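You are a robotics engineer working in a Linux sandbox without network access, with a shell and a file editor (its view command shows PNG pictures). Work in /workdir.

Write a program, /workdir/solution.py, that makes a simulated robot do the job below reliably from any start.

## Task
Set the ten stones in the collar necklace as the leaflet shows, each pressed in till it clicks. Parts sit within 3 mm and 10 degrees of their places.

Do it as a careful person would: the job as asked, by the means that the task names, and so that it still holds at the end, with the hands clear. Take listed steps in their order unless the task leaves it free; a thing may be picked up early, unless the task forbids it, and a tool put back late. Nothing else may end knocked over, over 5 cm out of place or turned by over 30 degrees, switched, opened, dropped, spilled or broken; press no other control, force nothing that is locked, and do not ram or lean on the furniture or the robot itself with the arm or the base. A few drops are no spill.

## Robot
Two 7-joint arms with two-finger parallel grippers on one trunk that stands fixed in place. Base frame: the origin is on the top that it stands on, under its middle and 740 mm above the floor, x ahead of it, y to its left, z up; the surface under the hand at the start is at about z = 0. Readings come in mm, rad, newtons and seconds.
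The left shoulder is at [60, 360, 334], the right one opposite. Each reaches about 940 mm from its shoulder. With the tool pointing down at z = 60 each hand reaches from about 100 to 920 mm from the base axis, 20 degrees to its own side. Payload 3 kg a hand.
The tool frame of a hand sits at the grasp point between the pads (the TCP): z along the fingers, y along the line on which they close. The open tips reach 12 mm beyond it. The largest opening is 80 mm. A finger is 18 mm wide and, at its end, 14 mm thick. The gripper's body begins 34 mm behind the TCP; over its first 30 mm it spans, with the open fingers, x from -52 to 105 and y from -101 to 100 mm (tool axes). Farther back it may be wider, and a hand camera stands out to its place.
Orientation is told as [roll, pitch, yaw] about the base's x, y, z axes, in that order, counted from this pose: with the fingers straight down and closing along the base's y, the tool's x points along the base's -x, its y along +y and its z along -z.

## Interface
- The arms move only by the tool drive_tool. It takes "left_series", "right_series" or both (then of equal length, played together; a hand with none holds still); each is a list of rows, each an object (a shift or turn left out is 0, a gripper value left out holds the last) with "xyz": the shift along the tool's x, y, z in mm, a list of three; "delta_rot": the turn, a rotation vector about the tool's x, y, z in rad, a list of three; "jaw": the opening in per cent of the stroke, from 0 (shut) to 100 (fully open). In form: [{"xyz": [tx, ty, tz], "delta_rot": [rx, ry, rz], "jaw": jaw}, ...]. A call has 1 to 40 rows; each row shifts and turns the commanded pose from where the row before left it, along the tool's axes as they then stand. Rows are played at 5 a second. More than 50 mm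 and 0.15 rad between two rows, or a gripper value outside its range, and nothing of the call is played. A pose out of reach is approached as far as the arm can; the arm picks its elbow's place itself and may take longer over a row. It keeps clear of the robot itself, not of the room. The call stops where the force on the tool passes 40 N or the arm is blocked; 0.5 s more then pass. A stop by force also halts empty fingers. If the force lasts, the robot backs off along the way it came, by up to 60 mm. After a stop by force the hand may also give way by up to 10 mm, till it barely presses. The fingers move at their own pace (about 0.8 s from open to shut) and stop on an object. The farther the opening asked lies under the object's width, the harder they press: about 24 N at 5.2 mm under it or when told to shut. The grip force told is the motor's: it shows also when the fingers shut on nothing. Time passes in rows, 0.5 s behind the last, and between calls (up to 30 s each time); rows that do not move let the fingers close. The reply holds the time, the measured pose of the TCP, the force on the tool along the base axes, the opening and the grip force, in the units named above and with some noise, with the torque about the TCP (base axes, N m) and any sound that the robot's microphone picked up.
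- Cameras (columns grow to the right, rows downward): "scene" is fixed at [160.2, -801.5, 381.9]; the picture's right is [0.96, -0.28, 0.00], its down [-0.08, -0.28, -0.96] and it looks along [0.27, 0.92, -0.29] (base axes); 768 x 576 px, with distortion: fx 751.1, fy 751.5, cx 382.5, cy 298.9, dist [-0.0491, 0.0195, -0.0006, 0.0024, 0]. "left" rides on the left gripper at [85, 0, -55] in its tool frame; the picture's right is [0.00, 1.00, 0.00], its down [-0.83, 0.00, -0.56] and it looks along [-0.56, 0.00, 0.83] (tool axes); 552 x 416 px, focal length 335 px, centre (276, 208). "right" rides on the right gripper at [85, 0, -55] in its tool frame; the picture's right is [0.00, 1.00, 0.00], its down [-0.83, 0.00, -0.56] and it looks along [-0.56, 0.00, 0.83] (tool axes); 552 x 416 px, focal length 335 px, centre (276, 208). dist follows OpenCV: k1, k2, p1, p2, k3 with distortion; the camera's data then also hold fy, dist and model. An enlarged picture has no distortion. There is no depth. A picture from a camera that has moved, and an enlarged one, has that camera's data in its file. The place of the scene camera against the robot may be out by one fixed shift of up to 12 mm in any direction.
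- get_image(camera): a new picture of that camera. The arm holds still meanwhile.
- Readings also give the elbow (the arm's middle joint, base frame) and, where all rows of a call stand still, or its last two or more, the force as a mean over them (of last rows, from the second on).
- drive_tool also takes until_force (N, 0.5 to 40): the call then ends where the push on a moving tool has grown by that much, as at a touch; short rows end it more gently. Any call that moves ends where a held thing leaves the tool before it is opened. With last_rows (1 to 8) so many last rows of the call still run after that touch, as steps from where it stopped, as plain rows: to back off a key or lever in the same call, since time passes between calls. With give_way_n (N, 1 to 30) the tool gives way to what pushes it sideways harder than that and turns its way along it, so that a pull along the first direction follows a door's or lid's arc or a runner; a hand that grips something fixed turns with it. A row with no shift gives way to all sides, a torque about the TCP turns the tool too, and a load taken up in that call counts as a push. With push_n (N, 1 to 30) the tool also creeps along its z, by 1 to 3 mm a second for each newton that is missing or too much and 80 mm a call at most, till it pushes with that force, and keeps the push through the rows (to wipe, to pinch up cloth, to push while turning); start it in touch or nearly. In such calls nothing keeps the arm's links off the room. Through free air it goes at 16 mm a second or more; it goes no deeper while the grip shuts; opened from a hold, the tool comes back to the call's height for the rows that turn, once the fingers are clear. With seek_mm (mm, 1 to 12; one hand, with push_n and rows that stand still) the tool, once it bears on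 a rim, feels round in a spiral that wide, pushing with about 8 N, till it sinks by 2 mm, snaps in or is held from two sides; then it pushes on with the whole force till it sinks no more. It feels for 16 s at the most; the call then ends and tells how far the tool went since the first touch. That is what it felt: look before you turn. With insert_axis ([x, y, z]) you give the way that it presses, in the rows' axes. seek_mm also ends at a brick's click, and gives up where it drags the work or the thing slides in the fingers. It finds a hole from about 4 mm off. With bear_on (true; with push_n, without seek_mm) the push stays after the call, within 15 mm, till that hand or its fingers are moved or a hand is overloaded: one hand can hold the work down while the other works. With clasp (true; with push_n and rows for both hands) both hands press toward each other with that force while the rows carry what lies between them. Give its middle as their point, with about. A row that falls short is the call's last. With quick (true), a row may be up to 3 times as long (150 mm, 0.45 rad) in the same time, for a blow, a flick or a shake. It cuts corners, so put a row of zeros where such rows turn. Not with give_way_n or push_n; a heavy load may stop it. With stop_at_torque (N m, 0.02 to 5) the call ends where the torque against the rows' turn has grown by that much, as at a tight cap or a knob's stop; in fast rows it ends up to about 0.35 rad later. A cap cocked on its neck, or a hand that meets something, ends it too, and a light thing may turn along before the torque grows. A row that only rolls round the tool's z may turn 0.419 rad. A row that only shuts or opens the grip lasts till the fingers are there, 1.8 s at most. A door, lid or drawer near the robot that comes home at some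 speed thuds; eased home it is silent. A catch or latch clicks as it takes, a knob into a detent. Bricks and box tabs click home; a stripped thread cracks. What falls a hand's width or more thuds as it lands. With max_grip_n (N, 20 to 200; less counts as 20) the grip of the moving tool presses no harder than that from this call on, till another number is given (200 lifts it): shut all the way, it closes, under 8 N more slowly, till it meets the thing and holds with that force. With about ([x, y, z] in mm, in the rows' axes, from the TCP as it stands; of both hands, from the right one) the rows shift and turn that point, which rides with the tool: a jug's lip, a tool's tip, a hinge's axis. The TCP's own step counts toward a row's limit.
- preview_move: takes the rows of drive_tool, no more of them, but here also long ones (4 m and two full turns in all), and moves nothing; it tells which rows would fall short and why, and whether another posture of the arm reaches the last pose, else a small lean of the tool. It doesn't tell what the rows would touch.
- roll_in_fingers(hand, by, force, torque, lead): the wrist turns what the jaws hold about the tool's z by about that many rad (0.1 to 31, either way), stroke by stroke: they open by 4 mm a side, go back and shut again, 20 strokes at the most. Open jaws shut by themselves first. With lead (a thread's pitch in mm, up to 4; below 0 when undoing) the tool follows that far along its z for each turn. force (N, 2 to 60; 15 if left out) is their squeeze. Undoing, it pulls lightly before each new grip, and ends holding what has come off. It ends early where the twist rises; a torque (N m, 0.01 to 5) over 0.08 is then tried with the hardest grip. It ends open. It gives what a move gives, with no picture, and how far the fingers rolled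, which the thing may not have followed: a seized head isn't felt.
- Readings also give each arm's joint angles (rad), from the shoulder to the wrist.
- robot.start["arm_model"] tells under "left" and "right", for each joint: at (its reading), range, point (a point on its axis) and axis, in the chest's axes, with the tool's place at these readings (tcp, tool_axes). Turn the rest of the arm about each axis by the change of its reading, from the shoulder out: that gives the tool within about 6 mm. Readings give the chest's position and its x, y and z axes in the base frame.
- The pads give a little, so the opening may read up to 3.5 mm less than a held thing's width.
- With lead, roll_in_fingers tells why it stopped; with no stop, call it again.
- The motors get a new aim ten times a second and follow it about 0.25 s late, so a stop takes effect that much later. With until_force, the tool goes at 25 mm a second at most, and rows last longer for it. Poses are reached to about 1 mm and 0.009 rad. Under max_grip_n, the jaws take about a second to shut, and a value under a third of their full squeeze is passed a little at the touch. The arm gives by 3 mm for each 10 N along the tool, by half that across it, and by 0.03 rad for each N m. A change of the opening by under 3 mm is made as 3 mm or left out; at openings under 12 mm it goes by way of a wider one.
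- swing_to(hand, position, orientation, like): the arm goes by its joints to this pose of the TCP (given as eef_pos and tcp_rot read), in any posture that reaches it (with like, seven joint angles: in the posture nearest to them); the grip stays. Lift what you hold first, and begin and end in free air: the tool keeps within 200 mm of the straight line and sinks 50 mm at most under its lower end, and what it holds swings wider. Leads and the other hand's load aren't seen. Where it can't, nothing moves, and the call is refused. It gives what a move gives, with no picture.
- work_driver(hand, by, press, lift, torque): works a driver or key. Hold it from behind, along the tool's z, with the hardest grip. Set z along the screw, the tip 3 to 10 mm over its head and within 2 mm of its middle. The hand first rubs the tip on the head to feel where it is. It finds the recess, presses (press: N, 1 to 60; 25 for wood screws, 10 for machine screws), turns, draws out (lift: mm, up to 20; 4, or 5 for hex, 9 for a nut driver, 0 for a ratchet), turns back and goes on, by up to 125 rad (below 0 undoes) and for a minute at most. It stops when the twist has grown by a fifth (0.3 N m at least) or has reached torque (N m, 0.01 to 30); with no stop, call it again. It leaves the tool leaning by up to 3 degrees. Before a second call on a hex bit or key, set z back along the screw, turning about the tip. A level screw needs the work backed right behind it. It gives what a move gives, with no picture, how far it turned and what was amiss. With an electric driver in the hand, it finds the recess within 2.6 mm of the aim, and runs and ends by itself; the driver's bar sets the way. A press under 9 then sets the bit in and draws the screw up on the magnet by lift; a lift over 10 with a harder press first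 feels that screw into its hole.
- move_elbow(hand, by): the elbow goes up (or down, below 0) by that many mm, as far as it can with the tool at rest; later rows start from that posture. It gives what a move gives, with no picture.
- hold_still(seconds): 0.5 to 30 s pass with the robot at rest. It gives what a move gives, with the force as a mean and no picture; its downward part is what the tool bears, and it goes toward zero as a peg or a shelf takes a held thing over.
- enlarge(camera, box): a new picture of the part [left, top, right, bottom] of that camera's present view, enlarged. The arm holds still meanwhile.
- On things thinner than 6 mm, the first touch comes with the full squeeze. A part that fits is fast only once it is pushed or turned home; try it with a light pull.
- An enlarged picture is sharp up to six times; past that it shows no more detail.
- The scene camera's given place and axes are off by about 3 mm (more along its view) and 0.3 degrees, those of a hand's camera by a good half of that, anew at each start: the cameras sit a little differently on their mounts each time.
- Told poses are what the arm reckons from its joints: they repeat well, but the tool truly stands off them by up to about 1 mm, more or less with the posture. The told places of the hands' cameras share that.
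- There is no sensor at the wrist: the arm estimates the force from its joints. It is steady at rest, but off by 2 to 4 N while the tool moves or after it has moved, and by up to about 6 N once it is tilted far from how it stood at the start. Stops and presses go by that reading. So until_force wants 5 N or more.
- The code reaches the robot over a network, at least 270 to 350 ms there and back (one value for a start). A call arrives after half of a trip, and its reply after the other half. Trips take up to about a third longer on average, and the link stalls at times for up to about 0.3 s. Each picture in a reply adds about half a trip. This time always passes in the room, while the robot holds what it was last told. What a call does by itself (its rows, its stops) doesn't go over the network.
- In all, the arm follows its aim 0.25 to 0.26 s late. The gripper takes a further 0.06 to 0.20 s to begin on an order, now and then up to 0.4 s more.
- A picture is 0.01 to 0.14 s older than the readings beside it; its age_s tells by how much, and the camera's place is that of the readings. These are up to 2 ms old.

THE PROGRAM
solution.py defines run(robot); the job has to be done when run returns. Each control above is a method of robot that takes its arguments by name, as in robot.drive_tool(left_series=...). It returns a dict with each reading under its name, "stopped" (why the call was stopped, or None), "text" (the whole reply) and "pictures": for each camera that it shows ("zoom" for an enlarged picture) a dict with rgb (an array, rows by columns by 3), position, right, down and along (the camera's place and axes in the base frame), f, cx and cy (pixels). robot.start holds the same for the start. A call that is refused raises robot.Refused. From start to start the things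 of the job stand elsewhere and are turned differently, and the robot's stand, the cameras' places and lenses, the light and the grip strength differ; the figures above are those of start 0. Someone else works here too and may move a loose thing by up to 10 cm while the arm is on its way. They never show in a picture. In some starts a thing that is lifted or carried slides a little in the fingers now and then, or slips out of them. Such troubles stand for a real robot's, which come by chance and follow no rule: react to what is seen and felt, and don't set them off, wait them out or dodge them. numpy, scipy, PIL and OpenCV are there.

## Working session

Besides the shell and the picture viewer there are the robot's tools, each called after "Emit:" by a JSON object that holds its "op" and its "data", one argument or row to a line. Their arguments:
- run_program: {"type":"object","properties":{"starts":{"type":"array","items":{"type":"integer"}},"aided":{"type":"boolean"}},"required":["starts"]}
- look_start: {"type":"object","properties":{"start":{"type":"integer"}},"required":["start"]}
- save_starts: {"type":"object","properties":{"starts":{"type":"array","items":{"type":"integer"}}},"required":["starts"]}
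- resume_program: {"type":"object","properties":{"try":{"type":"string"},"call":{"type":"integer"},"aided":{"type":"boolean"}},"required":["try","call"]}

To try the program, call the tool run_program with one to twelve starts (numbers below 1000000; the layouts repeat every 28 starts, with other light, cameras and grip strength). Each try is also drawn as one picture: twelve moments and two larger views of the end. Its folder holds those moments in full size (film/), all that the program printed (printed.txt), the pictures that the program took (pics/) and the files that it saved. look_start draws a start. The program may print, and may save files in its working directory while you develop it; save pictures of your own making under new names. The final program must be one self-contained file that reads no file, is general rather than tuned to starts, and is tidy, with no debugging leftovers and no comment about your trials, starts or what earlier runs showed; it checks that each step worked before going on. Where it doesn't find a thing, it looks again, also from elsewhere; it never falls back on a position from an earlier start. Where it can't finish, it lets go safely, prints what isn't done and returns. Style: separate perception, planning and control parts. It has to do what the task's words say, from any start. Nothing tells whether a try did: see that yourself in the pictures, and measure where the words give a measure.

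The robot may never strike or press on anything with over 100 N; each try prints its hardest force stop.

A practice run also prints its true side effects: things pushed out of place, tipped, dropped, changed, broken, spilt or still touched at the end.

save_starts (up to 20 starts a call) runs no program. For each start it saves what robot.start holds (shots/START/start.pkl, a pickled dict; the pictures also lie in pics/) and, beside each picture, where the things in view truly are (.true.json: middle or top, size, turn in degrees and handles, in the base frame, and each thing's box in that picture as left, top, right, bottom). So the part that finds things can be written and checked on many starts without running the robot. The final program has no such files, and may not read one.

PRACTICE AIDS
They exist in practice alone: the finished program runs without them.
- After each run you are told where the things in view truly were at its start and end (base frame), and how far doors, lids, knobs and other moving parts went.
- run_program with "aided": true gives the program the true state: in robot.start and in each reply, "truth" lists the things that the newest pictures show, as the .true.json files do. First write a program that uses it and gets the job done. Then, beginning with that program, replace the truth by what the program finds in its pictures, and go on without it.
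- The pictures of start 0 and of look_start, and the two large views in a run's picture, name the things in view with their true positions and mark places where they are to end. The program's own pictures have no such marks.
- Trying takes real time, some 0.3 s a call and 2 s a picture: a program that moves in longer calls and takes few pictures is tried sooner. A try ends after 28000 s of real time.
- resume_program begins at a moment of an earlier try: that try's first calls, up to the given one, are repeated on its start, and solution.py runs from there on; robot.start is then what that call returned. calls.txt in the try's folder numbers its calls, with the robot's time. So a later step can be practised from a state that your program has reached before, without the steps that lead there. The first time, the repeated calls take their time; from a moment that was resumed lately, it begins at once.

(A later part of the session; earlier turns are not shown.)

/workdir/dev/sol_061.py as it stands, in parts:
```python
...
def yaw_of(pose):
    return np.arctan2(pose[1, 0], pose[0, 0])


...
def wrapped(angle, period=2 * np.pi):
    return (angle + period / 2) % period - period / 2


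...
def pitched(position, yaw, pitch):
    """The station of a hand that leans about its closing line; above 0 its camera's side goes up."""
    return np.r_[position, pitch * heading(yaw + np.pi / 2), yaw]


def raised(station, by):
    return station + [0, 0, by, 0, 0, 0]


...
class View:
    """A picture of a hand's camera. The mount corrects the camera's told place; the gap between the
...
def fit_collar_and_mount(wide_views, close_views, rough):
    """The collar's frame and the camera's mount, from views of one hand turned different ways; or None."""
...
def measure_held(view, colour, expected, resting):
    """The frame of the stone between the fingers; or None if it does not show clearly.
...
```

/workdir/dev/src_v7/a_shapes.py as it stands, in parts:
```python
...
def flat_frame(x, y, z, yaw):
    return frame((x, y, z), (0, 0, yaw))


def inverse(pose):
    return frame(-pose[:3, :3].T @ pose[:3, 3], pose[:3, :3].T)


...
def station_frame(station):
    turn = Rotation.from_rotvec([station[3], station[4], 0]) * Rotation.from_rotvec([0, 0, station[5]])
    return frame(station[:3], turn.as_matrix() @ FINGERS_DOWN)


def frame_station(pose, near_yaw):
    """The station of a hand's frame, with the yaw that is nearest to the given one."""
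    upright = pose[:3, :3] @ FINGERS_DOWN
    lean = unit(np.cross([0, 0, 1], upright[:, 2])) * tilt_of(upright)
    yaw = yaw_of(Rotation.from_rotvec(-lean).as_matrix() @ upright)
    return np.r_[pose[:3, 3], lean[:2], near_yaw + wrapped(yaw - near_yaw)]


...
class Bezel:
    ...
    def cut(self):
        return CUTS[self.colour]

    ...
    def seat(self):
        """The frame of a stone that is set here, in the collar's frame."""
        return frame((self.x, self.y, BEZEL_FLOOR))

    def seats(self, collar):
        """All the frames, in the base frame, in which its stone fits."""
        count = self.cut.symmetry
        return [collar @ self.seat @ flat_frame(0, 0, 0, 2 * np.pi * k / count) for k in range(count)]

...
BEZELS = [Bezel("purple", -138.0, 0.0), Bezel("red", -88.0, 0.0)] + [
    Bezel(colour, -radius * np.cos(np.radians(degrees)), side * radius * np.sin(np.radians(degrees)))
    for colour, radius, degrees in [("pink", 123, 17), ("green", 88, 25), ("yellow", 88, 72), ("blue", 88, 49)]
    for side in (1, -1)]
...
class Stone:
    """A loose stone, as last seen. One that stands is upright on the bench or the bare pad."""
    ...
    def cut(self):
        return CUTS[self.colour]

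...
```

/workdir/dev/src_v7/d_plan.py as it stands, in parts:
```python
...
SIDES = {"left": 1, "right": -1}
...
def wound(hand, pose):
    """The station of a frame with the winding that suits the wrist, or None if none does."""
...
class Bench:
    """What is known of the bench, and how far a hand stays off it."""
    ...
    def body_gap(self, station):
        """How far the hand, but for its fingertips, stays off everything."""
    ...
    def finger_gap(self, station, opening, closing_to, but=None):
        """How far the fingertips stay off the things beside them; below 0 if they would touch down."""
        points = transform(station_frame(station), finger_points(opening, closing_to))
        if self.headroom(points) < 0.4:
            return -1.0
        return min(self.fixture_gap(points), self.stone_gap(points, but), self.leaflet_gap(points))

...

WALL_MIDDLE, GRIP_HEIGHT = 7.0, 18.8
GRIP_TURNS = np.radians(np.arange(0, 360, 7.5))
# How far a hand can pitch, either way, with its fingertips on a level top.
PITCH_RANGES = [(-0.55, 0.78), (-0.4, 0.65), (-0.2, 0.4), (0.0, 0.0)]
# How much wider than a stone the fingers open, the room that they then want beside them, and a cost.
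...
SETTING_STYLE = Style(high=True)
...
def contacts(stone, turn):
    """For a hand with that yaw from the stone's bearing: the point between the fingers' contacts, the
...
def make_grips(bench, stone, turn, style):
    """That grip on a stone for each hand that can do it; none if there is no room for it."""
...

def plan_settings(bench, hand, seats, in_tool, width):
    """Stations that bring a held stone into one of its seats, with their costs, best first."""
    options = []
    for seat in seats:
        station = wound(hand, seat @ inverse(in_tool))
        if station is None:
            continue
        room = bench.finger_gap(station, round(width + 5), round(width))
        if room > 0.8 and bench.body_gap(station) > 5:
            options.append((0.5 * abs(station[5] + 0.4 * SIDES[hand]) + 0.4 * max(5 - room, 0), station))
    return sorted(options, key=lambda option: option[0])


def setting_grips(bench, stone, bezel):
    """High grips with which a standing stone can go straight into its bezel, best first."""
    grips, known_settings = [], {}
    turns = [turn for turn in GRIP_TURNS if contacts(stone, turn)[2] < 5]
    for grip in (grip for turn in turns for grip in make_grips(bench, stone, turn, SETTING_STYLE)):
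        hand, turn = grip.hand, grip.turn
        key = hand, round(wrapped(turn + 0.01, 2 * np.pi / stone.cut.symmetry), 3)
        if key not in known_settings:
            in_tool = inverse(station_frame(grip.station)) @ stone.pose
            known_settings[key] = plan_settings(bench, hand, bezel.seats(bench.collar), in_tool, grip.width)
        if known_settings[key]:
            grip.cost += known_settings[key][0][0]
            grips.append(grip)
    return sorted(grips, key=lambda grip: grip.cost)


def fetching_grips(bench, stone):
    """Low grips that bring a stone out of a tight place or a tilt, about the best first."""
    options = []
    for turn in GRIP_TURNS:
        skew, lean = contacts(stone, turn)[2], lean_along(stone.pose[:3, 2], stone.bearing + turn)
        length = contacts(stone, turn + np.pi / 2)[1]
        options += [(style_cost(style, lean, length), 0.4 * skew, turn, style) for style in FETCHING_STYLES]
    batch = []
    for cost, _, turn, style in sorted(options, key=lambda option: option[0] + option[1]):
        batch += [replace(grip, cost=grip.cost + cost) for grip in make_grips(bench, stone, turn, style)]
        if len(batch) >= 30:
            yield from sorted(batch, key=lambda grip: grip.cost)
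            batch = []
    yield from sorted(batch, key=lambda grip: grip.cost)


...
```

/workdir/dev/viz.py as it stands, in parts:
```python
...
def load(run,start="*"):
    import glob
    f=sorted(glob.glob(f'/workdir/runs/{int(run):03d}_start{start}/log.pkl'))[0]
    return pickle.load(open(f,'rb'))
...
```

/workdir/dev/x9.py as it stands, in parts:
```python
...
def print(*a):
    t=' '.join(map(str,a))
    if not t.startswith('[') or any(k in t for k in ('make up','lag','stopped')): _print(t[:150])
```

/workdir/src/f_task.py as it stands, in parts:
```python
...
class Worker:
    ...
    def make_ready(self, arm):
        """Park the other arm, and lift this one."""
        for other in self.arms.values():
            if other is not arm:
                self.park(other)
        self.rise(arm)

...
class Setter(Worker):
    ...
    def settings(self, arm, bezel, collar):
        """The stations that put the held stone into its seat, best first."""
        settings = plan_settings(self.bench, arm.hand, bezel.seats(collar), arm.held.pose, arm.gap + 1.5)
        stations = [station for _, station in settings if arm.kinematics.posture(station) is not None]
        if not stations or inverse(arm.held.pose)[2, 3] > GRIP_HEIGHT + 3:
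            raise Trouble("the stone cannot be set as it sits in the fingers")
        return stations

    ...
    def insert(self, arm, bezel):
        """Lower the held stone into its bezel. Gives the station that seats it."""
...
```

```bash
cd /workdir && cat src/a_shapes.py
```

```text
"""Set the ten stones of the collar necklace as its leaflet shows.

The hand cameras find the collar, the leaflet's stand and the stones. Each stone is picked up,
measured in the fingers, lowered into its bezel and pressed till it clicks.

Lengths are in mm, angles in rad, forces in N. A "frame" is a 4x4 matrix. A "station" is a pose of
a hand written as [x, y, z, lean about x, lean about y, yaw], with a yaw that does not wrap.
"""
from collections import namedtuple
from contextlib import suppress
from dataclasses import dataclass, replace
from functools import lru_cache
from itertools import islice, product, takewhile

import cv2
import numpy as np
from scipy.optimize import least_squares
from scipy.spatial import ConvexHull
from scipy.spatial.transform import Rotation


class Trouble(Exception):
    """A step did not work."""


class DeadEnd(Trouble):
    """No stone of the colour that is needed is known to lie where a hand can get at it."""


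# ======================================================================================
# Geometry
# ======================================================================================

FINGERS_DOWN = np.diag([-1.0, 1.0, -1.0])


def frame(position=(0, 0, 0), turn=(0, 0, 0)):
    """A frame from a position and a rotation vector or matrix."""
    result = np.eye(4)
    result[:3, :3] = turn if np.ndim(turn) == 2 else Rotation.from_rotvec(turn).as_matrix()
    result[:3, 3] = position
    return result


def flat_frame(x, y, z, yaw):
    return frame((x, y, z), (0, 0, yaw))


def inverse(pose):
    return frame(-pose[:3, :3].T @ pose[:3, 3], pose[:3, :3].T)


def transform(pose, points):
    return np.asarray(points, float) @ pose[:3, :3].T + pose[:3, 3]


def nudged(pose, change):
    """The frame shifted and turned about its own origin, along the axes that it is given in."""
    return frame(pose[:3, 3] + change[:3], Rotation.from_rotvec(change[3:]).as_matrix() @ pose[:3, :3])


def turn_between(first, second):
    return Rotation.from_matrix(first[:3, :3].T @ second[:3, :3]).as_rotvec()


def yaw_of(pose):
    return np.arctan2(pose[1, 0], pose[0, 0])


def tilt_of(pose):
    return np.arccos(np.clip(pose[2, 2], -1, 1))


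def wrapped(angle, period=2 * np.pi):
    return (angle + period / 2) % period - period / 2


def distance(first, second):
    """How far apart two places are, seen from above."""
    return np.hypot(first[0] - second[0], first[1] - second[1])


def heading(angle):
    return np.stack([np.cos(angle), np.sin(angle)], -1)


def unit(vectors):
    return vectors / np.maximum(np.linalg.norm(vectors, axis=-1, keepdims=True), 1e-9)


def at_height(points, z):
    return np.column_stack([points, np.full(len(points), float(z))])


def side_normals(polygon):
    """The outward normals of an anticlockwise polygon's sides."""
    return unit(np.roll(polygon, -1, 0) - polygon)[:, ::-1] * [1, -1]


def grown(polygon, margin):
    """A convex, anticlockwise polygon with each side moved outward."""
    after = side_normals(polygon)
    before = np.roll(after, 1, 0)
    return polygon + margin * (after + before) / (1 + (after * before).sum(1))[:, None]


def rectangle(x0, x1, y0, y1):
    return np.array([[x0, y0], [x1, y0], [x1, y1], [x0, y1]], float)


def ring_pieces(inner, outer, first, last):
    """Four-sided pieces that make up the part of a ring between two angles, in degrees."""
    out = heading(np.radians(np.linspace(first, last, int((last - first) / 14) + 2)))
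    return [np.array([inner * a, outer * a, outer * b, inner * b]) for a, b in zip(out, out[1:])]


def both_sides(parts):
    """Polygons with their heights, and their mirror images in the x axis."""
    return parts + [(polygon[::-1] * [1, -1], top) for polygon, top in parts]


def station_frame(station):
    turn = Rotation.from_rotvec([station[3], station[4], 0]) * Rotation.from_rotvec([0, 0, station[5]])
    return frame(station[:3], turn.as_matrix() @ FINGERS_DOWN)


def frame_station(pose, near_yaw):
    """The station of a hand's frame, with the yaw that is nearest to the given one."""
    upright = pose[:3, :3] @ FINGERS_DOWN
    lean = unit(np.cross([0, 0, 1], upright[:, 2])) * tilt_of(upright)
    yaw = yaw_of(Rotation.from_rotvec(-lean).as_matrix() @ upright)
    return np.r_[pose[:3, 3], lean[:2], near_yaw + wrapped(yaw - near_yaw)]


def pitched(position, yaw, pitch):
    """The station of a hand that leans about its closing line; above 0 its camera's side goes up."""
    return np.r_[position, pitch * heading(yaw + np.pi / 2), yaw]


def raised(station, by):
    return station + [0, 0, by, 0, 0, 0]


def at_level(station, z):
    return raised(station, z - station[2])


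def at_least(station, z):
    return at_level(station, max(station[2], z))


# ======================================================================================
# The parts, and where the leaflet puts them
# ======================================================================================

STONE_FOOT, STONE_SEAM, STONE_GIRDLE, STONE_SHOULDER, STONE_TOP = 1.0, 6.4, 11.67, 14.15, 16.0


class Cut:
    """A stone's shape: a gold foot under a coloured gem. Its origin is under the foot."""

    def __init__(self, outline, symmetry, centre=0.0, table=(0.53, 15.4)):
        self.outline = np.array(outline, float)
        self.symmetry = symmetry
        self.middle = np.array([centre, 0, STONE_TOP / 2])
        gem, centre = grown(self.outline, -0.2), self.middle[:2]
        self.foot = at_height(self.outline, STONE_FOOT)
        self.seam, self.girdle = at_height(gem, STONE_SEAM), at_height(gem, STONE_GIRDLE)
        shoulder = at_height(centre + ((gem + np.roll(gem, 1, 0)) / 2 - centre) * 0.835, STONE_SHOULDER)
        self.table = at_height(centre + (gem - centre) * table[0], table[1])
        self.gem = ConvexHull(np.vstack([self.seam, self.girdle, shoulder, self.table]))
        self.body = ConvexHull(np.vstack([self.foot, self.girdle, shoulder, self.table]))


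_DOZEN = heading(np.arange(12) * np.pi / 6)
ROUND = Cut(8.5 * _DOZEN, 12)
OVAL = Cut(_DOZEN * [14, 10.5], 2)
SQUARE = Cut([[9, -6], [9, 6], [6, 9], [-6, 9], [-9, 6], [-9, -6], [-6, -9], [6, -9]], 4,
             table=(0.555, 15.8))
PEAR = Cut(np.vstack([[[18.5, -1.2], [18.5, 1.2]], 9.5 * _DOZEN[2:11]]), 1, centre=4.1)
CUTS = {"purple": PEAR, "red": OVAL, "green": SQUARE, "pink": ROUND, "yellow": ROUND, "blue": ROUND}

# The collar's frame lies on the bench under the middle of the neck; x points to the neck's opening.
PAD_TOP, BEZEL_FLOOR, PLATE_TOP, BEZEL_RIM = 20.0, 23.0, 22.6, 27.0
PAD = rectangle(-159, 89, -118, 118)
NECK_RADIUS, PLATE_RADIUS = 66.0, 101.0
BEZEL_WALL, BEZEL_MOUTH, BEZEL_OUTSIDE, CHAMFER_DEPTH = 0.6, 1.55, 2.9, 1.35
LEAFLET_WIDTH, LEAFLET_HEIGHT, LEAFLET_SLOPE = 420.0, 265.0, np.radians(63)


@dataclass(frozen=True)
class Bezel:
    colour: str
    x: float
    y: float

    @property
    def cut(self):
        return CUTS[self.colour]

    @property
    def seat(self):
        """The frame of a stone that is set here, in the collar's frame."""
        return frame((self.x, self.y, BEZEL_FLOOR))

    def seats(self, collar):
        """All the frames, in the base frame, in which its stone fits."""
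        count = self.cut.symmetry
        return [collar @ self.seat @ flat_frame(0, 0, 0, 2 * np.pi * k / count) for k in range(count)]

    def outline(self, margin):
        return grown(self.cut.outline, margin) + [self.x, self.y]

    def __str__(self):
        side = "left" if self.y > 0 else "right" if self.y < 0 else "middle"
        return f"{side} {self.colour} stone"


# In the order of the leaflet's steps; pairs by their distance from the neck's middle and their angle.
BEZELS = [Bezel("purple", -138.0, 0.0), Bezel("red", -88.0, 0.0)] + [
    Bezel(colour, -radius * np.cos(np.radians(degrees)), side * radius * np.sin(np.radians(degrees)))
    for colour, radius, degrees in [("pink", 123, 17), ("green", 88, 25), ("yellow", 88, 72), ("blue", 88, 49)]
    for side in (1, -1)]

# The collar and what holds it, as outlines with their heights.
PLATE = both_sides([(piece, PLATE_TOP) for piece in ring_pieces(NECK_RADIUS, PLATE_RADIUS, 95, 180)]
                   + [(np.array([[-86.0, 0], [-86, 52], [-127, 34], [-132, 0]]), PLATE_TOP)])
RIMS = [(bezel.outline(BEZEL_OUTSIDE), BEZEL_RIM) for bezel in BEZELS]
BAND = both_sides([(piece, 24.0) for piece in ring_pieces(68, 72.6, 13, 97)] + [(4 * _DOZEN + [68.1, 15.6], 28.0)])
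CLAMPS = both_sides([(rectangle(23, 35, 54, 90), 26.5), (5.5 * _DOZEN + [29, 81.6], 30.0)])
PAD_BRACKETS = both_sides([(rectangle(52, 77, 118, 140), 6.5), (5.5 * _DOZEN + [64.5, 128.5], 10.0)])

# The hand, in its tool frame.
FINGER_TIP, FINGER_WIDTH, FINGER_THICKNESS, FULL_OPENING = 12.0, 18.0, 14.0, 80.0
CAMERA_IN_TOOL = frame((85, 0, -55), unit(np.array([[0, 1, 0], [-0.827, 0, -0.562], [-0.562, 0, 0.827]])).T)


@dataclass(eq=False)
class Stone:
    """A loose stone, as last seen. One that stands is upright on the bench or the bare pad."""
    colour: str
    pose: np.ndarray
    stands: bool = True

    @property
    def cut(self):
        return CUTS[self.colour]

    @property
    def middle(self):
        return transform(self.pose, self.cut.middle)

    @property
    def corners(self):
        return transform(self.pose, np.vstack([at_height(self.cut.outline, 0), self.cut.gem.points]))

    @property
    def bearing(self):
        """The way that it leans, seen from above; its yaw if it hardly does."""
        x, y, z = self.pose[:3, 2]
        return yaw_of(self.pose) if abs(z) > 0.97 else np.arctan2(y, x)
```

```bash
cd /workdir && cat > dev/room.py <<'E'
import sys; sys.path.insert(0,'/workdir/dev')
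import importlib, numpy as np
S=importlib.import_module(sys.argv[1] if len(sys.argv)>1 else 'sol_061')
collar=S.flat_frame(395,-40,0,0)
b=S.Bench(collar,S.flat_frame(600,0,0,0))
for i,bez in enumerate(S.BEZELS):
    b.filled=list(S.BEZELS[:i])
    st=S.Stone(bez.colour,S.flat_frame(400,200,0,0))
    out=[]
    for turn in S.GRIP_TURNS[:24]:
        c,w,skew=S.contacts(st,turn)
        if skew>=5: continue
        g=S.make_grips(b,st,turn,S.SETTING_STYLE)
        if not g: continue
        in_tool=S.inverse(S.station_frame(g[0].station))@st.pose
        rooms=[b.finger_gap(S.frame_station(seat@S.inverse(in_tool),0),round(w+5),round(w)) for seat in bez.seats(collar)]
        out.append(f'{np.degrees(turn):.0f}:w{w:.1f},s{skew:.1f},r'+'/'.join(f'{r:.1f}' for r in rooms[:max(1,len(rooms)//2)]))
        if bez.cut.symmetry==12 and len(out)>=4: break
        if bez.cut.symmetry==4 and turn>1.4: break
    print(bez,'\n   ','\n    '.join(out))
E
python3 dev/room.py
cat > solution.py <<'E'
def run(robot):
    print(robot.start["text"])
E
```

```text
middle purple stone 
    0:w19.0,s0.0,r17.8
    7:w18.8,s2.5,r17.8
    15:w18.4,s0.0,r17.8
    22:w18.8,s2.5,r17.8
    68:w27.0,s4.7,r17.8
    75:w27.4,s1.2,r17.8
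    82:w27.9,s2.5,r17.8
    90:w28.0,s0.0,r17.8
    98:w27.9,s2.5,r17.8
    105:w27.4,s1.2,r17.8
    112:w27.0,s4.7,r17.8
    158:w18.8,s2.5,r17.8
    165:w18.4,s0.0,r17.8
    172:w18.8,s2.5,r17.8
middle red stone 
    0:w21.0,s0.0,r17.8
    7:w20.8,s2.7,r17.8
    30:w22.8,s3.0,r15.9
    38:w23.1,s0.0,r13.4
    60:w26.2,s3.0,r5.6
    68:w26.4,s0.0,r1.9
    82:w27.8,s3.7,r0.7
    90:w28.0,s0.0,r1.0
    98:w27.8,s3.7,r0.7
    112:w26.4,s0.0,r1.9
    120:w26.2,s3.0,r5.6
    142:w23.1,s0.0,r13.4
    150:w22.8,s3.0,r15.9
    172:w20.8,s2.7,r17.8
left pink stone 
    0:w17.0,s0.0,r5.4/6.7/5.8/16.5/5.8/5.8
    7:w16.9,s2.2,r5.8/7.0/7.7/14.5/5.5/5.8
    15:w16.4,s0.0,r5.8/6.6/10.5/11.3/5.7/5.8
    22:w16.9,s2.2,r5.8/5.8/13.2/7.7/5.6/5.2
right pink stone 
    0:w17.0,s0.0,r5.4/5.8/5.8/16.5/5.8/6.7
    7:w16.9,s2.2,r5.2/5.6/7.7/13.2/5.8/5.8
    15:w16.4,s0.0,r5.8/5.7/11.3/10.5/6.6/5.8
    22:w16.9,s2.2,r5.8/5.5/14.5/7.7/7.0/5.8
left green stone 
    0:w18.0,s0.0,r1.3/4.1
    22:w21.2,s4.2,r1.7/1.2
    30:w21.6,s1.4,r4.1/2.2
    38:w21.6,s1.4,r7.1/4.3
    45:w21.2,s0.0,r10.4/2.1
    53:w21.6,s1.4,r6.5/-0.3
    60:w21.6,s1.4,r3.6/-1.1
    68:w21.2,s4.2,r1.8/-0.4
    90:w18.0,s0.0,r4.1/1.3
right green stone 
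    0:w18.0,s0.0,r1.3/4.1
    22:w21.2,s4.2,r-0.4/1.8
    30:w21.6,s1.4,r-1.1/3.6
    38:w21.6,s1.4,r-0.3/6.5
    45:w21.2,s0.0,r2.1/10.4
    53:w21.6,s1.4,r4.3/7.1
    60:w21.6,s1.4,r2.2/4.1
    68:w21.2,s4.2,r1.2/1.7
    90:w18.0,s0.0,r4.1/1.3
left yellow stone 
    0:w17.0,s0.0,r17.8/17.8/17.8/17.8/17.8/17.8
    7:w16.9,s2.2,r17.8/17.8/17.8/17.8/17.8/17.8
    15:w16.4,s0.0,r17.8/17.8/17.8/17.8/17.8/17.8
    22:w16.9,s2.2,r17.8/17.8/17.8/17.8/17.8/17.8
right yellow stone 
    0:w17.0,s0.0,r17.8/17.8/17.8/17.8/17.8/17.8
    7:w16.9,s2.2,r17.8/17.8/17.8/17.8/17.8/17.8
    15:w16.4,s0.0,r17.8/17.8/17.8/17.8/17.8/17.8
    22:w16.9,s2.2,r17.8/17.8/17.8/17.8/17.8/17.8
left blue stone 
    0:w17.0,s0.0,r4.0/13.4/12.6/1.6/-0.1/0.8
    7:w16.9,s2.2,r6.7/15.1/10.1/0.3/-0.3/0.6
    15:w16.4,s0.0,r9.4/16.6/7.4/1.3/1.1/-0.1
    22:w16.9,s2.2,r11.1/14.5/4.2/1.6/0.4/0.8
right blue stone 
    0:w17.0,s0.0,r4.0/0.8/-0.1/1.6/12.6/13.4
    7:w16.9,s2.2,r0.8/0.4/1.6/4.2/14.5/11.1
    15:w16.4,s0.0,r-0.1/1.1/1.3/7.4/16.6/9.4
    22:w16.9,s2.2,r0.6/-0.3/0.3/10.1/15.1/6.7
```

Emit:
{"op": "resume_program", "data": {
  "try": "061_start70010",
  "call": 388
}}

```text
start 70010: the program ran to its end; ended at 519 s after 0 calls; force stops 0; side effects: co stone0 is still touched; picture: runs/062_start70010/film.png
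truly, at the start (base frame, mm): oval stone middle [340.0, -219.0, 8.0], turned -173.0 degrees; pear stone middle [317.0, 128.0, 8.0], turned 97.0 degrees; square stone middle [395.0, 249.0, 8.0], turned 37.0 degrees; round stone middle [485.0, -221.0, 8.0], turned 131.0 degrees; round stone middle [221.0, 119.0, 8.0], turned 179.0 degrees; round stone middle [199.0, -257.0, 8.0], turned -155.0 degrees; square stone middle [523.0, -25.0, 8.0], turned -154.0 degrees; round stone middle [321.0, 172.0, 8.0], turned -88.0 degrees; round stone middle [176.0, -75.0, 8.0], turned -105.0 degrees; round stone middle [143.0, 194.0, 8.0], turned -14.0 degrees; sealed paste carton middle [690.0, 360.0, 45.0], turned -86.0 degrees; leaflet middle [657.0, -15.0, 133.0], turned -87.0 degrees
truly, at the end (base frame, mm): oval stone middle [307.0, -41.0, 31.0], turned 89.0 degrees; pear stone middle [261.0, -40.0, 31.0], turned -90.0 degrees; square stone middle [395.0, 249.0, 8.0], turned 37.0 degrees; round stone middle [221.0, 119.0, 8.0], turned 179.0 degrees; round stone middle [277.0, -76.0, 31.0], turned -151.0 degrees; square stone middle [315.0, -3.0, 31.0], turned -180.0 degrees; round stone middle [321.0, 172.0, 8.0], turned -88.0 degrees; round stone middle [176.0, -75.0, 8.0], turned -105.0 degrees; round stone middle [277.0, -4.0, 31.0], turned -90.0 degrees; leaflet middle [657.0, -15.0, 133.0], turned -87.0 degrees; sealed paste carton middle [690.0, 360.0, 45.0], turned -86.0 degrees
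t: 519.0
left_eef_pos: [539.4, 360.7, 419.9]
left_tcp_rot: [0.002, -0.002, 0.002]
left_ft_force: [0.4, -0.6, -0.6]
left_mean force: [0.37, -0.62, -0.58]
left_wrist_torque: [-0.08, -0.01, -0.01]
left_finger_gap: 25.1
left_finger_force: 0.0
left_joint angles: [0.279, -0.265, -0.251, 2.124, -0.07, 1.274, 0.058]
left_elbow: [60.1, 381.0, 660.0]
right_eef_pos: [314.5, -2.7, 41.7]
right_tcp_rot: [-0.005, 0.007, -0.363]
right_ft_force: [-0.6, 2.8, -2.3]
right_mean force: [0.02, 2.83, -1.89]
right_wrist_torque: [-0.34, -0.13, 0.18]
right_finger_gap: 26.4
right_finger_force: 0.0
right_joint angles: [1.194, 0.351, -0.188, 2.56, 0.288, 0.251, 1.1]
right_elbow: [141.9, -194.1, 602.8]
right joints allow a turn about the tool's z of: [1.571, -5.76]
chest position: [0.0, -0.1, 334.1]
chest axes: [[1.0, 0.0, 0.0], [0.0, 1.0, 0.0], [0.0, 0.0, 1.0]]
heard: pop
```

```bash
cd /workdir && cp dev/sol_061.py solution.py && md5sum solution.py dev/sol_061.py
```

```text
3bf058b9880768dae6ad7c1559c014b6  solution.py
3bf058b9880768dae6ad7c1559c014b6  dev/sol_061.py
```

```bash
cd /workdir && cat runs/061_start70010/pics/427_zoom.json; echo; cat runs/061_start70010/pics/428_zoom.json; echo; sed -n 1,75p src/b_vision.py; grep -n "def measure_held" -A32 src/c_stones.py; ls dev/*.py | tr '\n' ' '
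```

```text
{"position": [234.4, 25.7, 110.9], "right": [0.3503, 0.9366, -0.0043], "down": [0.7783, -0.2886, 0.5576], "along": [0.5211, -0.1986, -0.8301], "f": 1316.0, "cx": 283.8, "cy": -196.2, "age_s": 0.027}
{"position": [234.4, 25.7, 110.9], "right": [0.3502, 0.9366, -0.0043], "down": [0.7784, -0.2886, 0.5576], "along": [0.5211, -0.1986, -0.8301], "f": 675.6, "cx": 276.0, "cy": 97.2, "age_s": 0.032}

# ======================================================================================
# Perception: pictures and edge fitting
# ======================================================================================

class View:
    """A picture of a hand's camera. The mount corrects the camera's told place; the gap between the
    fingers and the collar's frame tell what they and the pad hide."""

    def __init__(self, picture, mount, gap, collar):
        rgb = np.ascontiguousarray(picture["rgb"])
        self.f, self.centre = picture["f"], np.array([picture["cx"], picture["cy"]])
        self.size = np.array(rgb.shape[1::-1])
        self.log = np.log(cv2.GaussianBlur(rgb.astype(np.float32), (0, 0), 0.7) + 8)
        axes = np.column_stack([picture[name] for name in ("right", "down", "along")])
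        self.pose = frame(picture["position"], Rotation.from_matrix(axes).as_matrix()) @ mount
        self.gap, self.collar = gap, collar

    def pixels(self, in_camera):
        return self.centre + self.f * in_camera[..., :2] / np.maximum(in_camera[..., 2:], 1.0)

    def project(self, points):
        return self.pixels(transform(inverse(self.pose), points))

    def on_level(self, pixel, z):
        """Where the ray through a pixel meets the level z."""
        ray = self.pose[:3, :3] @ np.r_[(pixel - self.centre) / self.f, 1]
        return self.pose[:3, 3] + ray * (z - self.pose[2, 3]) / min(ray[2], -1e-3)

    def scale_at(self, point):
        """Pixels per mm."""
        return self.f / np.linalg.norm(point - self.pose[:3, 3])

    def shows(self, in_camera, border=3):
        """Which points lie in the picture and are not hidden."""
        pixels = self.pixels(in_camera)
        inside = ((pixels > border) & (pixels < self.size - border)).all(-1) & (in_camera[..., 2] > 1)
        return inside & ~self.behind_fingers(in_camera) & ~self.behind_pad(in_camera)

    def behind_fingers(self, in_camera):
        eye = CAMERA_IN_TOOL[:3, 3]
        rays = in_camera @ CAMERA_IN_TOOL[:3, :3].T
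        part = (FINGER_WIDTH / 2 - eye[0]) / np.minimum(rays[..., 0], -1e-3)
        front = eye + rays * part[..., None]
        sideways, along = np.abs(front[..., 1]) - self.gap / 2, front[..., 2]
        flare = np.maximum(-along - 3, 0)
        return (part < 1) & (along < FINGER_TIP + 2) & (sideways > -2 - 0.3 * flare) & (sideways < 18 + 1.5 * flare)

    def behind_pad(self, in_camera):
        if self.collar is None:
            return np.zeros(in_camera.shape[:-1], bool)
        to_collar = inverse(self.collar) @ self.pose
        eye, rays = to_collar[:3, 3], in_camera @ to_collar[:3, :3].T
        crossing = eye + rays * (PAD_TOP - eye[2]) / np.minimum(rays[..., 2:], -1e-3)
        return (eye[2] + rays[..., 2] < PAD_TOP - 2) & on_pad(crossing[..., 0], crossing[..., 1], margin=1.5)

    def sample(self, pixels):
        where = (pixels - 0.5).astype(np.float32)
        return cv2.remap(self.log, where[..., 0], where[..., 1], cv2.INTER_LINEAR, borderMode=cv2.BORDER_REPLICATE)


def edge_samples(starts, ends, spacing):
    """Points along line pieces, clear of the corners, and the line's direction at each."""
    points, directions = [np.zeros((0, 3))], [np.zeros((0, 3))]
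    for start, end in zip(starts, ends):
        count = max(int(np.linalg.norm(end - start) / spacing), 1)
        points.append(start + np.outer((np.arange(count) + 1) / (count + 1), end - start))
        directions.append(np.tile(unit(end - start), (count, 1)))
    return np.vstack(points), np.vstack(directions)


def match_edges(view, to_camera, points, directions, window):
    """Look across each model edge, by up to window mm, for the strongest step in the picture.

    Gives the model points that found one, the pixels found, the normals there (scaled to turn
271:def measure_held(view, colour, expected, resting):
272-    """The frame of the stone between the fingers; or None if it does not show clearly.
273-
274-    One picture tells little of the distance, so the expected height counts for more as long as the
275-    stone rests on the bench or has not moved in the picture.
276-    """
277-    cut, spread = CUTS[colour], [1.5, 1.5, 1.5, 0.05, 0.05, 0.15]
278-    middle = transform(expected, cut.middle)
279-    pose, score = fit_stone([view], colour, expected, spread)
280-    if score < 0.75:
281-        patch = nearest_patch(view, colour, middle, 20)
282-        guesses = [expected @ frame(step) for step in 2.5 * np.vstack([np.eye(3), -np.eye(3)])]
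283-        if patch is not None:
284-            guesses += [fit_outlines([Outline(view, patch.corners)], hull, guess, [3, 3, 1.5, 0.15, 0.15, 0.3])[0]
285-                        for guess, hull in product(spun(expected, cut), coloured_parts(colour))]
286-        pose, score = best_of([(pose, score)] + [fit_stone([view], colour, guess, spread) for guess in guesses])
287-    shift, ray = transform(pose, cut.middle) - middle, unit(middle - view.pose[:3, 3])
288-    note("held", colour, shift.round(2), "across", np.linalg.norm(np.cross(shift, ray)).round(2), np.degrees(turn_between(expected, pose)).round(1), round(score, 2))
289-    if resting or np.linalg.norm(np.cross(shift, ray)) < 0.7:
290-        pose = frame(-0.65 * shift[2] * ray / min(ray[2], -0.3)) @ pose
291-    return pose if score > 0.5 else None
292-
293-
294-def is_seated(view, bezel, collar):
295-    """Whether a close view shows the right stone sitting level in a bezel."""
296-    seat = collar @ bezel.seat
297-    pose, score = fit_stone([view], bezel.colour, seat, [0.7, 0.7, 0.7, 0.03, 0.03, 0.1], above=STONE_SEAM - 0.1)
298-    shift, lean = (pose - seat)[:3, 3], turn_between(seat, pose)[:2]
299-    note("seated", bezel, shift.round(2), np.degrees(turn_between(seat, pose)).round(1), round(score, 2), round(colour_share([view], bezel.colour, pose), 2))
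300-    return score > 0.5 and np.linalg.norm(shift) < 2.5 and np.linalg.norm(lean) < 0.1
dev/cal_collar.py dev/cal_stone.py dev/calls.py dev/col.py dev/drop.py dev/geo.py dev/last.py dev/lib0.py dev/lib1.py dev/lint.py dev/m2.py dev/meas.py dev/mont.py dev/o1.py dev/o10.py dev/o11.py dev/o12.py dev/o13.py dev/o14.py dev/o15.py dev/o16.py dev/o17.py dev/o18.py dev/o19.py dev/o2.py dev/o20.py dev/o21.py dev/o22.py dev/o2b.py dev/o3.py dev/o4.py dev/o5.py dev/o6.py dev/o7.py dev/o8.py dev/o9.py dev/rec.py dev/rest.py dev/room.py dev/seq.py dev/sheet.py dev/sol_021.py dev/sol_028.py dev/sol_030.py dev/sol_039.py dev/sol_047.py dev/sol_061.py dev/sol_old.py dev/t1.py dev/t10.py dev/t2.py dev/t20.py dev/t21.py dev/t22.py dev/t23.py dev/t24.py dev/t25.py dev/t26.py dev/t27.py dev/t3.py dev/t4.py dev/t5.py dev/t6.py dev/t7.py dev/t8.py dev/t9.py dev/viz.py dev/x1.py dev/x2.py dev/x3.py dev/x4.py dev/x5.py dev/x6.py dev/x7.py dev/x8.py dev/x9.py 
```

```bash
cd /workdir && cat > dev/o23.py <<'E'
import sys; sys.path.insert(0,'/workdir/dev')
import json, numpy as np, cv2
import sol_061 as S
np.set_printoptions(precision=2,suppress=True)
d='runs/061_start70010/pics/'
def pic(n):
    p=json.load(open(d+n+'.json')); p['rgb']=cv2.imread(d+n+'.png')[...,::-1]; return p
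v=lambda n,m=np.eye(4):S.View(pic(n),m,80,None)
wide=[v(n) for n in ('054_right','067_right','078_right','085_right')]
close=[v(f'{k:03d}_zoom') for k in (55,56,57,68,69,70,79,80,81,86,87,88)]
collar,mount=S.fit_collar_and_mount(wide,close,S.flat_frame(395,-40,0,0))
print(collar[:3,3],np.degrees(S.yaw_of(collar)),mount)
view=S.View(pic('427_zoom'),mount,19.9,collar)
tool=S.View(pic('427_zoom'),np.eye(4),19.9,collar).pose@S.inverse(S.CAMERA_IN_TOOL)
print('tool',S.frame_station(tool,0))
exp=S.flat_frame(tool[0,3],tool[1,3],tool[2,3]-18.8,0)
pose=S.measure_held(view,'green',exp,False)
print('stone',pose[:3,3],np.degrees(S.yaw_of(pose)))
b=S.Bench(collar,S.flat_frame(600,0,0,0)); b.filled=list(S.BEZELS[:4])
bez=S.BEZELS[4]
for seat in bez.seats(collar):
    st=S.frame_station(seat@S.inverse(S.inverse(tool)@pose),0)
    print(st,[round(b.finger_gap(st,o,21),2) for o in (25,26,27)])
E
python3 dev/o23.py
```

```text
[394.48 -41.5    0.  ] -0.18897743776921577 [[ 1.   -0.    0.   -0.62]
 [ 0.    1.    0.    1.64]
 [-0.   -0.    1.   -2.17]
 [ 0.    0.    0.    1.  ]]
tool [313.65  -4.19  55.45  -0.     0.01  -0.36]
stone [314.41  -5.04  36.41] 0.146199132456275
[314.08  -3.1   42.03  -0.01   0.01  -0.36] [np.float64(0.86), np.float64(0.37), np.float64(-0.12)]
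[313.9   -4.82  42.03  -0.01  -0.01   1.21] [np.float64(0.82), np.float64(0.41), np.float64(0.0)]
[315.62  -4.99  42.03   0.01  -0.01   2.78] [np.float64(0.03), np.float64(-0.41), np.float64(-0.89)]
[315.79  -3.28  42.03   0.01   0.01  -1.93] [np.float64(2.96), np.float64(2.55), np.float64(2.14)]
```

```bash
cd /workdir && rm -rf dev/src_v8 && cp -r src dev/src_v8 && python3 - <<'E'
import re
p='src/d_plan.py'; s=open(p).read()
old=s[s.index('def plan_settings('):s.index('def fetching_grips(')]
new='''def firm_turns(stone):
    """The turns at which the fingers' contacts on a standing stone face each other."""
    return [turn for turn in GRIP_TURNS if contacts(stone, turn)[2] < 5]


def parting_room(bench, station, width):
    """The room that is left beside the fingers as they let go of a stone so wide."""
    return bench.finger_gap(station, round(width + 5), round(width))


def room_to_ask(bench, bezel):
    """The parting room to ask for at a bezel: ample, or else nearly the most that any grip leaves."""
    stone, rooms = Stone(bezel.colour, bench.collar @ bezel.seat), []
    for turn in firm_turns(stone):
        centre, width, _ = contacts(stone, turn)
        station = raised(pitched(centre, stone.bearing + turn, 0.0), GRIP_HEIGHT - WALL_MIDDLE)
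        rooms.append(parting_room(bench, station, width))
    return min(max(rooms) - 1.5, AMPLE_ROOM)


def plan_settings(bench, hand, seats, in_tool, width, least_room):
    """Stations that bring a held stone into one of its seats, with their costs, best first."""
    options = []
    for seat in seats:
        station = wound(hand, seat @ inverse(in_tool))
        if station is None:
            continue
        room = parting_room(bench, station, width)
        if room > max(least_room, SCANT_ROOM) and bench.body_gap(station) > 5:
            options.append((0.5 * abs(station[5] + 0.4 * SIDES[hand]) + 0.4 * max(5 - room, 0), station))
    return sorted(options, key=lambda option: option[0])


def setting_grips(bench, stone, bezel):
    """High grips with which a standing stone can go straight into its bezel, best first."""
    grips, known_settings = [], {}
    seats, least_room = bezel.seats(bench.collar), room_to_ask(bench, bezel)
    for grip in (grip for turn in firm_turns(stone) for grip in make_grips(bench, stone, turn, SETTING_STYLE)):
        hand, turn = grip.hand, grip.turn
        key = hand, round(wrapped(turn + 0.01, 2 * np.pi / stone.cut.symmetry), 3)
        if key not in known_settings:
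            in_tool = inverse(station_frame(grip.station)) @ stone.pose
            known_settings[key] = plan_settings(bench, hand, seats, in_tool, grip.width, least_room)
        if known_settings[key]:
            grip.cost += known_settings[key][0][0]
            grips.append(grip)
    return sorted(grips, key=lambda grip: grip.cost)


'''
s=s.replace(old,new)
s=s.replace('''WALL_MIDDLE, GRIP_HEIGHT = 7.0, 18.8
''','''WALL_MIDDLE, GRIP_HEIGHT = 7.0, 18.8
# The room between an opening finger and a set stone, which a push from the side would loosen.
SCANT_ROOM, AMPLE_ROOM = 0.8, 3.5
''')
open(p,'w').write(s)
p='src/f_task.py'; s=open(p).read()
old='''        settings = plan_settings(self.bench, arm.hand, bezel.seats(collar), arm.held.pose, arm.gap + 1.5)
'''
new='''        settings = plan_settings(self.bench, arm.hand, bezel.seats(collar), arm.held.pose, arm.gap + 1.5,
                                 room_to_ask(self.bench, bezel) - 1)
'''
assert old in s
open(p,'w').write(s.replace(old,new))
import glob
for p in glob.glob('src/*.py'):
    s=open(p).read()
    old='''        """Park the other arm, and lift this one."""
'''
    if old in s:
        s=s.replace(old,'''        """Park the other arm, lift this one, and reckon with the collar where this hand sees it."""
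        if arm.collar is not None:
            self.bench.collar = arm.collar
''')
        open(p,'w').write(s); print(p)
E
sh dev/final.sh; python3 dev/lint.py | head -3; awk 'length>120' solution.py; diff dev/sol_061.py solution.py | grep -c '^[<>]'
cat > dev/o24.py <<'E'
import sys; sys.path.insert(0,'/workdir')
import numpy as np, time, solution as S
collar=S.flat_frame(395,-40,0,0)
b=S.Bench(collar,S.flat_frame(600,0,0,0))
for mode in ('in turn','last'):
  for i,bez in enumerate(S.BEZELS):
    b.filled=list(S.BEZELS[:i]) if mode=='in turn' else [x for x in S.BEZELS if x is not bez]
    t=time.time(); r=S.room_to_ask(b,bez); t=time.time()-t
    n=[]
    for yaw in np.arange(0,6.28,0.4):
        st=S.Stone(bez.colour,S.flat_frame(383,-40,20,yaw))
        g=S.setting_grips(b,st,bez); n.append(len(g))
    print(mode,bez,round(r,1),f'{t*1000:.0f}ms','grips from the neck: min',min(n),'max',max(n))
E
python3 dev/o24.py; sed -n '/def note_stones/,/def leave/p' solution.py
```

```text
src/f_task.py
unused def run
undefined set()
False ['            print(f"A step is begun anew: {trouble}")', '            print(f"{bezel}: not fast yet")', '                print(f"{bezel}: may be loose")', '                    print(f"{bezel}: {trouble}")', '                print(f"{bezel}: {trouble}")', '                print(f"{bezel}: {trouble}")', '        print(f"The job is broken off: {trouble}")', '            print(f"The {arm.hand} hand is not withdrawn: {trouble}")', '    print(setter.report())']
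41
in turn middle purple stone 3.5 14ms grips from the neck: min 36 max 45
in turn middle red stone 3.5 13ms grips from the neck: min 28 max 36
in turn left pink stone 3.5 19ms grips from the neck: min 84 max 85
in turn right pink stone 3.5 18ms grips from the neck: min 84 max 85
in turn left green stone 3.5 14ms grips from the neck: min 39 max 46
in turn right green stone 3.5 14ms grips from the neck: min 39 max 46
in turn left yellow stone 3.5 17ms grips from the neck: min 84 max 85
in turn right yellow stone 3.5 19ms grips from the neck: min 84 max 85
in turn left blue stone 3.5 18ms grips from the neck: min 84 max 85
in turn right blue stone 3.5 18ms grips from the neck: min 84 max 85
last middle purple stone 3.5 13ms grips from the neck: min 17 max 28
last middle red stone 3.5 13ms grips from the neck: min 6 max 8
last left pink stone 3.5 18ms grips from the neck: min 84 max 85
last right pink stone 3.5 18ms grips from the neck: min 84 max 85
last left green stone 3.5 15ms grips from the neck: min 39 max 46
last right green stone 3.5 15ms grips from the neck: min 39 max 46
last left yellow stone 3.5 19ms grips from the neck: min 84 max 85
last right yellow stone 3.5 19ms grips from the neck: min 84 max 85
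last left blue stone 3.5 20ms grips from the neck: min 84 max 85
last right blue stone 3.5 21ms grips from the neck: min 84 max 85
    def note_stones(self, arm, view):
        """Note the standing stones that a hand's view shows and that are not known yet.

        Gives the colours and places of other new things that may be stones; as gold those away from
        the collar that may be the foot of a stone that lies on its head.
        """
        bench, unclear = self.bench, []
        for colour in [*CUTS, "gold"]:
            for places in sightings(view, colour, bench.level_at):
                if not all(bench.is_news(colour, place) for place in places):
                    continue
                gems = [place + [0, 0, STONE_GIRDLE] for place in places]
                level = [place for place in places if place[2] != PLATE_TOP and colour in CUTS]
                stone = measure_standing(arm.close_up(gems[0], 60), colour, level) if level else None
                if stone is not None:
                    bench.record(stone)
                elif colour in CUTS or not bench.is_by_gold(places[0]):
                    unclear += [(colour, gem) for gem in gems]
        return unclear

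    def inspect(self, colour, place):
        """Look at a place from several sides, and note the stone that lies there, however it does."""
        views = [view for _, view in islice(self.views_round(place, (170, 260), 70), 3)]
        pose = measure_fallen(views, colour, place)
        if pose is None or not self.bench.is_news(colour, Stone(colour, pose).middle):
            return
        level = self.bench.level_at(Stone(colour, pose).middle)
        if tilt_of(pose) < 0.12 and abs(pose[2, 3] - level) < 2 and level != PLATE_TOP:
            self.bench.record(Stone(colour, flat_frame(*pose[:2, 3], level, yaw_of(pose))))
        else:
            self.bench.record(Stone(colour, pose, stands=False))

    def views_round(self, place, reaches, width):
        """Views of a place from each side in turn, each with the arm that stands there to take it."""
        for yaws in VIEWING_YAWS:
            arm = self.go_and_view(place, reaches, yaws)
            if arm is not None:
                yield arm, arm.close_up(place, width)

    def views_of_bench(self):
        for lookout, arm in product(LOOKOUTS, reversed(self.arms.values())):
            if self.go_if_free(arm, lookout_station(arm.hand, *lookout)):
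                yield arm, arm.picture()

    def views_for_search(self, last_seen):
        """Views round where a stone was last seen, over the whole bench, and at last close to the collar."""
        if last_seen is not None:
            yield from self.views_round(np.r_[last_seen[:2], PAD_TOP], (280, 340), np.inf)
        yield from self.views_of_bench()
        for part in transform(self.bench.collar, COLLAR_PARTS):
            yield from self.views_round(part, (190, 260), 130)

    def survey(self):
        """Look over the bench till all the stones are found."""
        for arm, view in self.views_of_bench():
            self.note_stones(arm, view)
            if not any(self.bench.lacks(colour) for colour in CUTS):
                return

    def search(self, colour, last_seen):
        """Look for a stone that is lost, and closely at all that may be it."""
        inspected = []
        for arm, view in self.views_for_search(last_seen):
            for place in (place for seen, place in self.note_stones(arm, view) if seen in (colour, "gold")):
                if self.bench.lacks(colour) and all(distance(place, old) > 8 for old in inspected):
                    inspected.append(place)
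                    self.inspect(colour, place)
            if not self.bench.lacks(colour):
                return

    def leave(self):
```

```bash
cd /workdir && cp dev/src_v8/d_plan.py src/d_plan.py && python3 - <<'E'
p='src/d_plan.py'; s=open(p).read()
def rep(a,b):
    global s
    assert s.count(a)==1,a
    s=s.replace(a,b)
rep('''WALL_MIDDLE, GRIP_HEIGHT = 7.0, 18.8
''','''WALL_MIDDLE, GRIP_HEIGHT = 7.0, 18.8
# A push from the side loosens a set stone. The room that opening fingers keep: as planned, and at the least.
PLANNED_ROOM, LEAST_ROOM = 3.5, 2.5
''')
rep('def plan_settings(bench, hand, seats, in_tool, width):','def plan_settings(bench, hand, seats, in_tool, width, least_room):')
rep('if room > 0.8 and bench.body_gap(station) > 5:','if room > least_room and bench.body_gap(station) > 5:')
rep('''    grips, known_settings = [], {}
''','''    grips, known_settings, seats = [], {}, bezel.seats(bench.collar)
''')
rep('plan_settings(bench, hand, bezel.seats(bench.collar), in_tool, grip.width)','plan_settings(bench, hand, seats, in_tool, grip.width, PLANNED_ROOM)')
open(p,'w').write(s)
p='src/f_task.py'; s=open(p).read()
rep('''arm.gap + 1.5,
                                 room_to_ask(self.bench, bezel) - 1)''','arm.gap + 1.5, LEAST_ROOM)')
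open(p,'w').write(s)
E
sh dev/final.sh; python3 dev/lint.py | head -2; awk 'length>120' solution.py; diff dev/sol_061.py solution.py; sed -i 's/t=time.time(); r=S.room_to_ask(b,bez); t=time.time()-t/t=r=0/' dev/o24.py; python3 dev/o24.py; cp solution.py dev/sol_063.py
```

```text
unused def run
undefined set()
1156a1157,1158
> # A push from the side loosens a set stone. The room that opening fingers keep: as planned, and at the least.
> PLANNED_ROOM, LEAST_ROOM = 3.5, 2.5
1260c1262
< def plan_settings(bench, hand, seats, in_tool, width):
---
> def plan_settings(bench, hand, seats, in_tool, width, least_room):
1268c1270
<         if room > 0.8 and bench.body_gap(station) > 5:
---
>         if room > least_room and bench.body_gap(station) > 5:
1275c1277
<     grips, known_settings = [], {}
---
>     grips, known_settings, seats = [], {}, bezel.seats(bench.collar)
1282c1284
<             known_settings[key] = plan_settings(bench, hand, bezel.seats(bench.collar), in_tool, grip.width)
---
>             known_settings[key] = plan_settings(bench, hand, seats, in_tool, grip.width, PLANNED_ROOM)
1589c1591,1593
<         """Park the other arm, and lift this one."""
---
>         """Park the other arm, lift this one, and reckon with the collar where this hand sees it."""
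>         if arm.collar is not None:
>             self.bench.collar = arm.collar
1867c1871
<         settings = plan_settings(self.bench, arm.hand, bezel.seats(collar), arm.held.pose, arm.gap + 1.5)
---
>         settings = plan_settings(self.bench, arm.hand, bezel.seats(collar), arm.held.pose, arm.gap + 1.5, LEAST_ROOM)
in turn middle purple stone 0 0ms grips from the neck: min 36 max 45
in turn middle red stone 0 0ms grips from the neck: min 28 max 36
in turn left pink stone 0 0ms grips from the neck: min 84 max 85
in turn right pink stone 0 0ms grips from the neck: min 84 max 85
in turn left green stone 0 0ms grips from the neck: min 39 max 46
in turn right green stone 0 0ms grips from the neck: min 39 max 46
in turn left yellow stone 0 0ms grips from the neck: min 84 max 85
in turn right yellow stone 0 0ms grips from the neck: min 84 max 85
in turn left blue stone 0 0ms grips from the neck: min 84 max 85
in turn right blue stone 0 0ms grips from the neck: min 84 max 85
last middle purple stone 0 0ms grips from the neck: min 17 max 28
last middle red stone 0 0ms grips from the neck: min 6 max 8
last left pink stone 0 0ms grips from the neck: min 84 max 85
last right pink stone 0 0ms grips from the neck: min 84 max 85
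last left green stone 0 0ms grips from the neck: min 39 max 46
last right green stone 0 0ms grips from the neck: min 39 max 46
last left yellow stone 0 0ms grips from the neck: min 84 max 85
last right yellow stone 0 0ms grips from the neck: min 84 max 85
last left blue stone 0 0ms grips from the neck: min 84 max 85
last right blue stone 0 0ms grips from the neck: min 84 max 85
```

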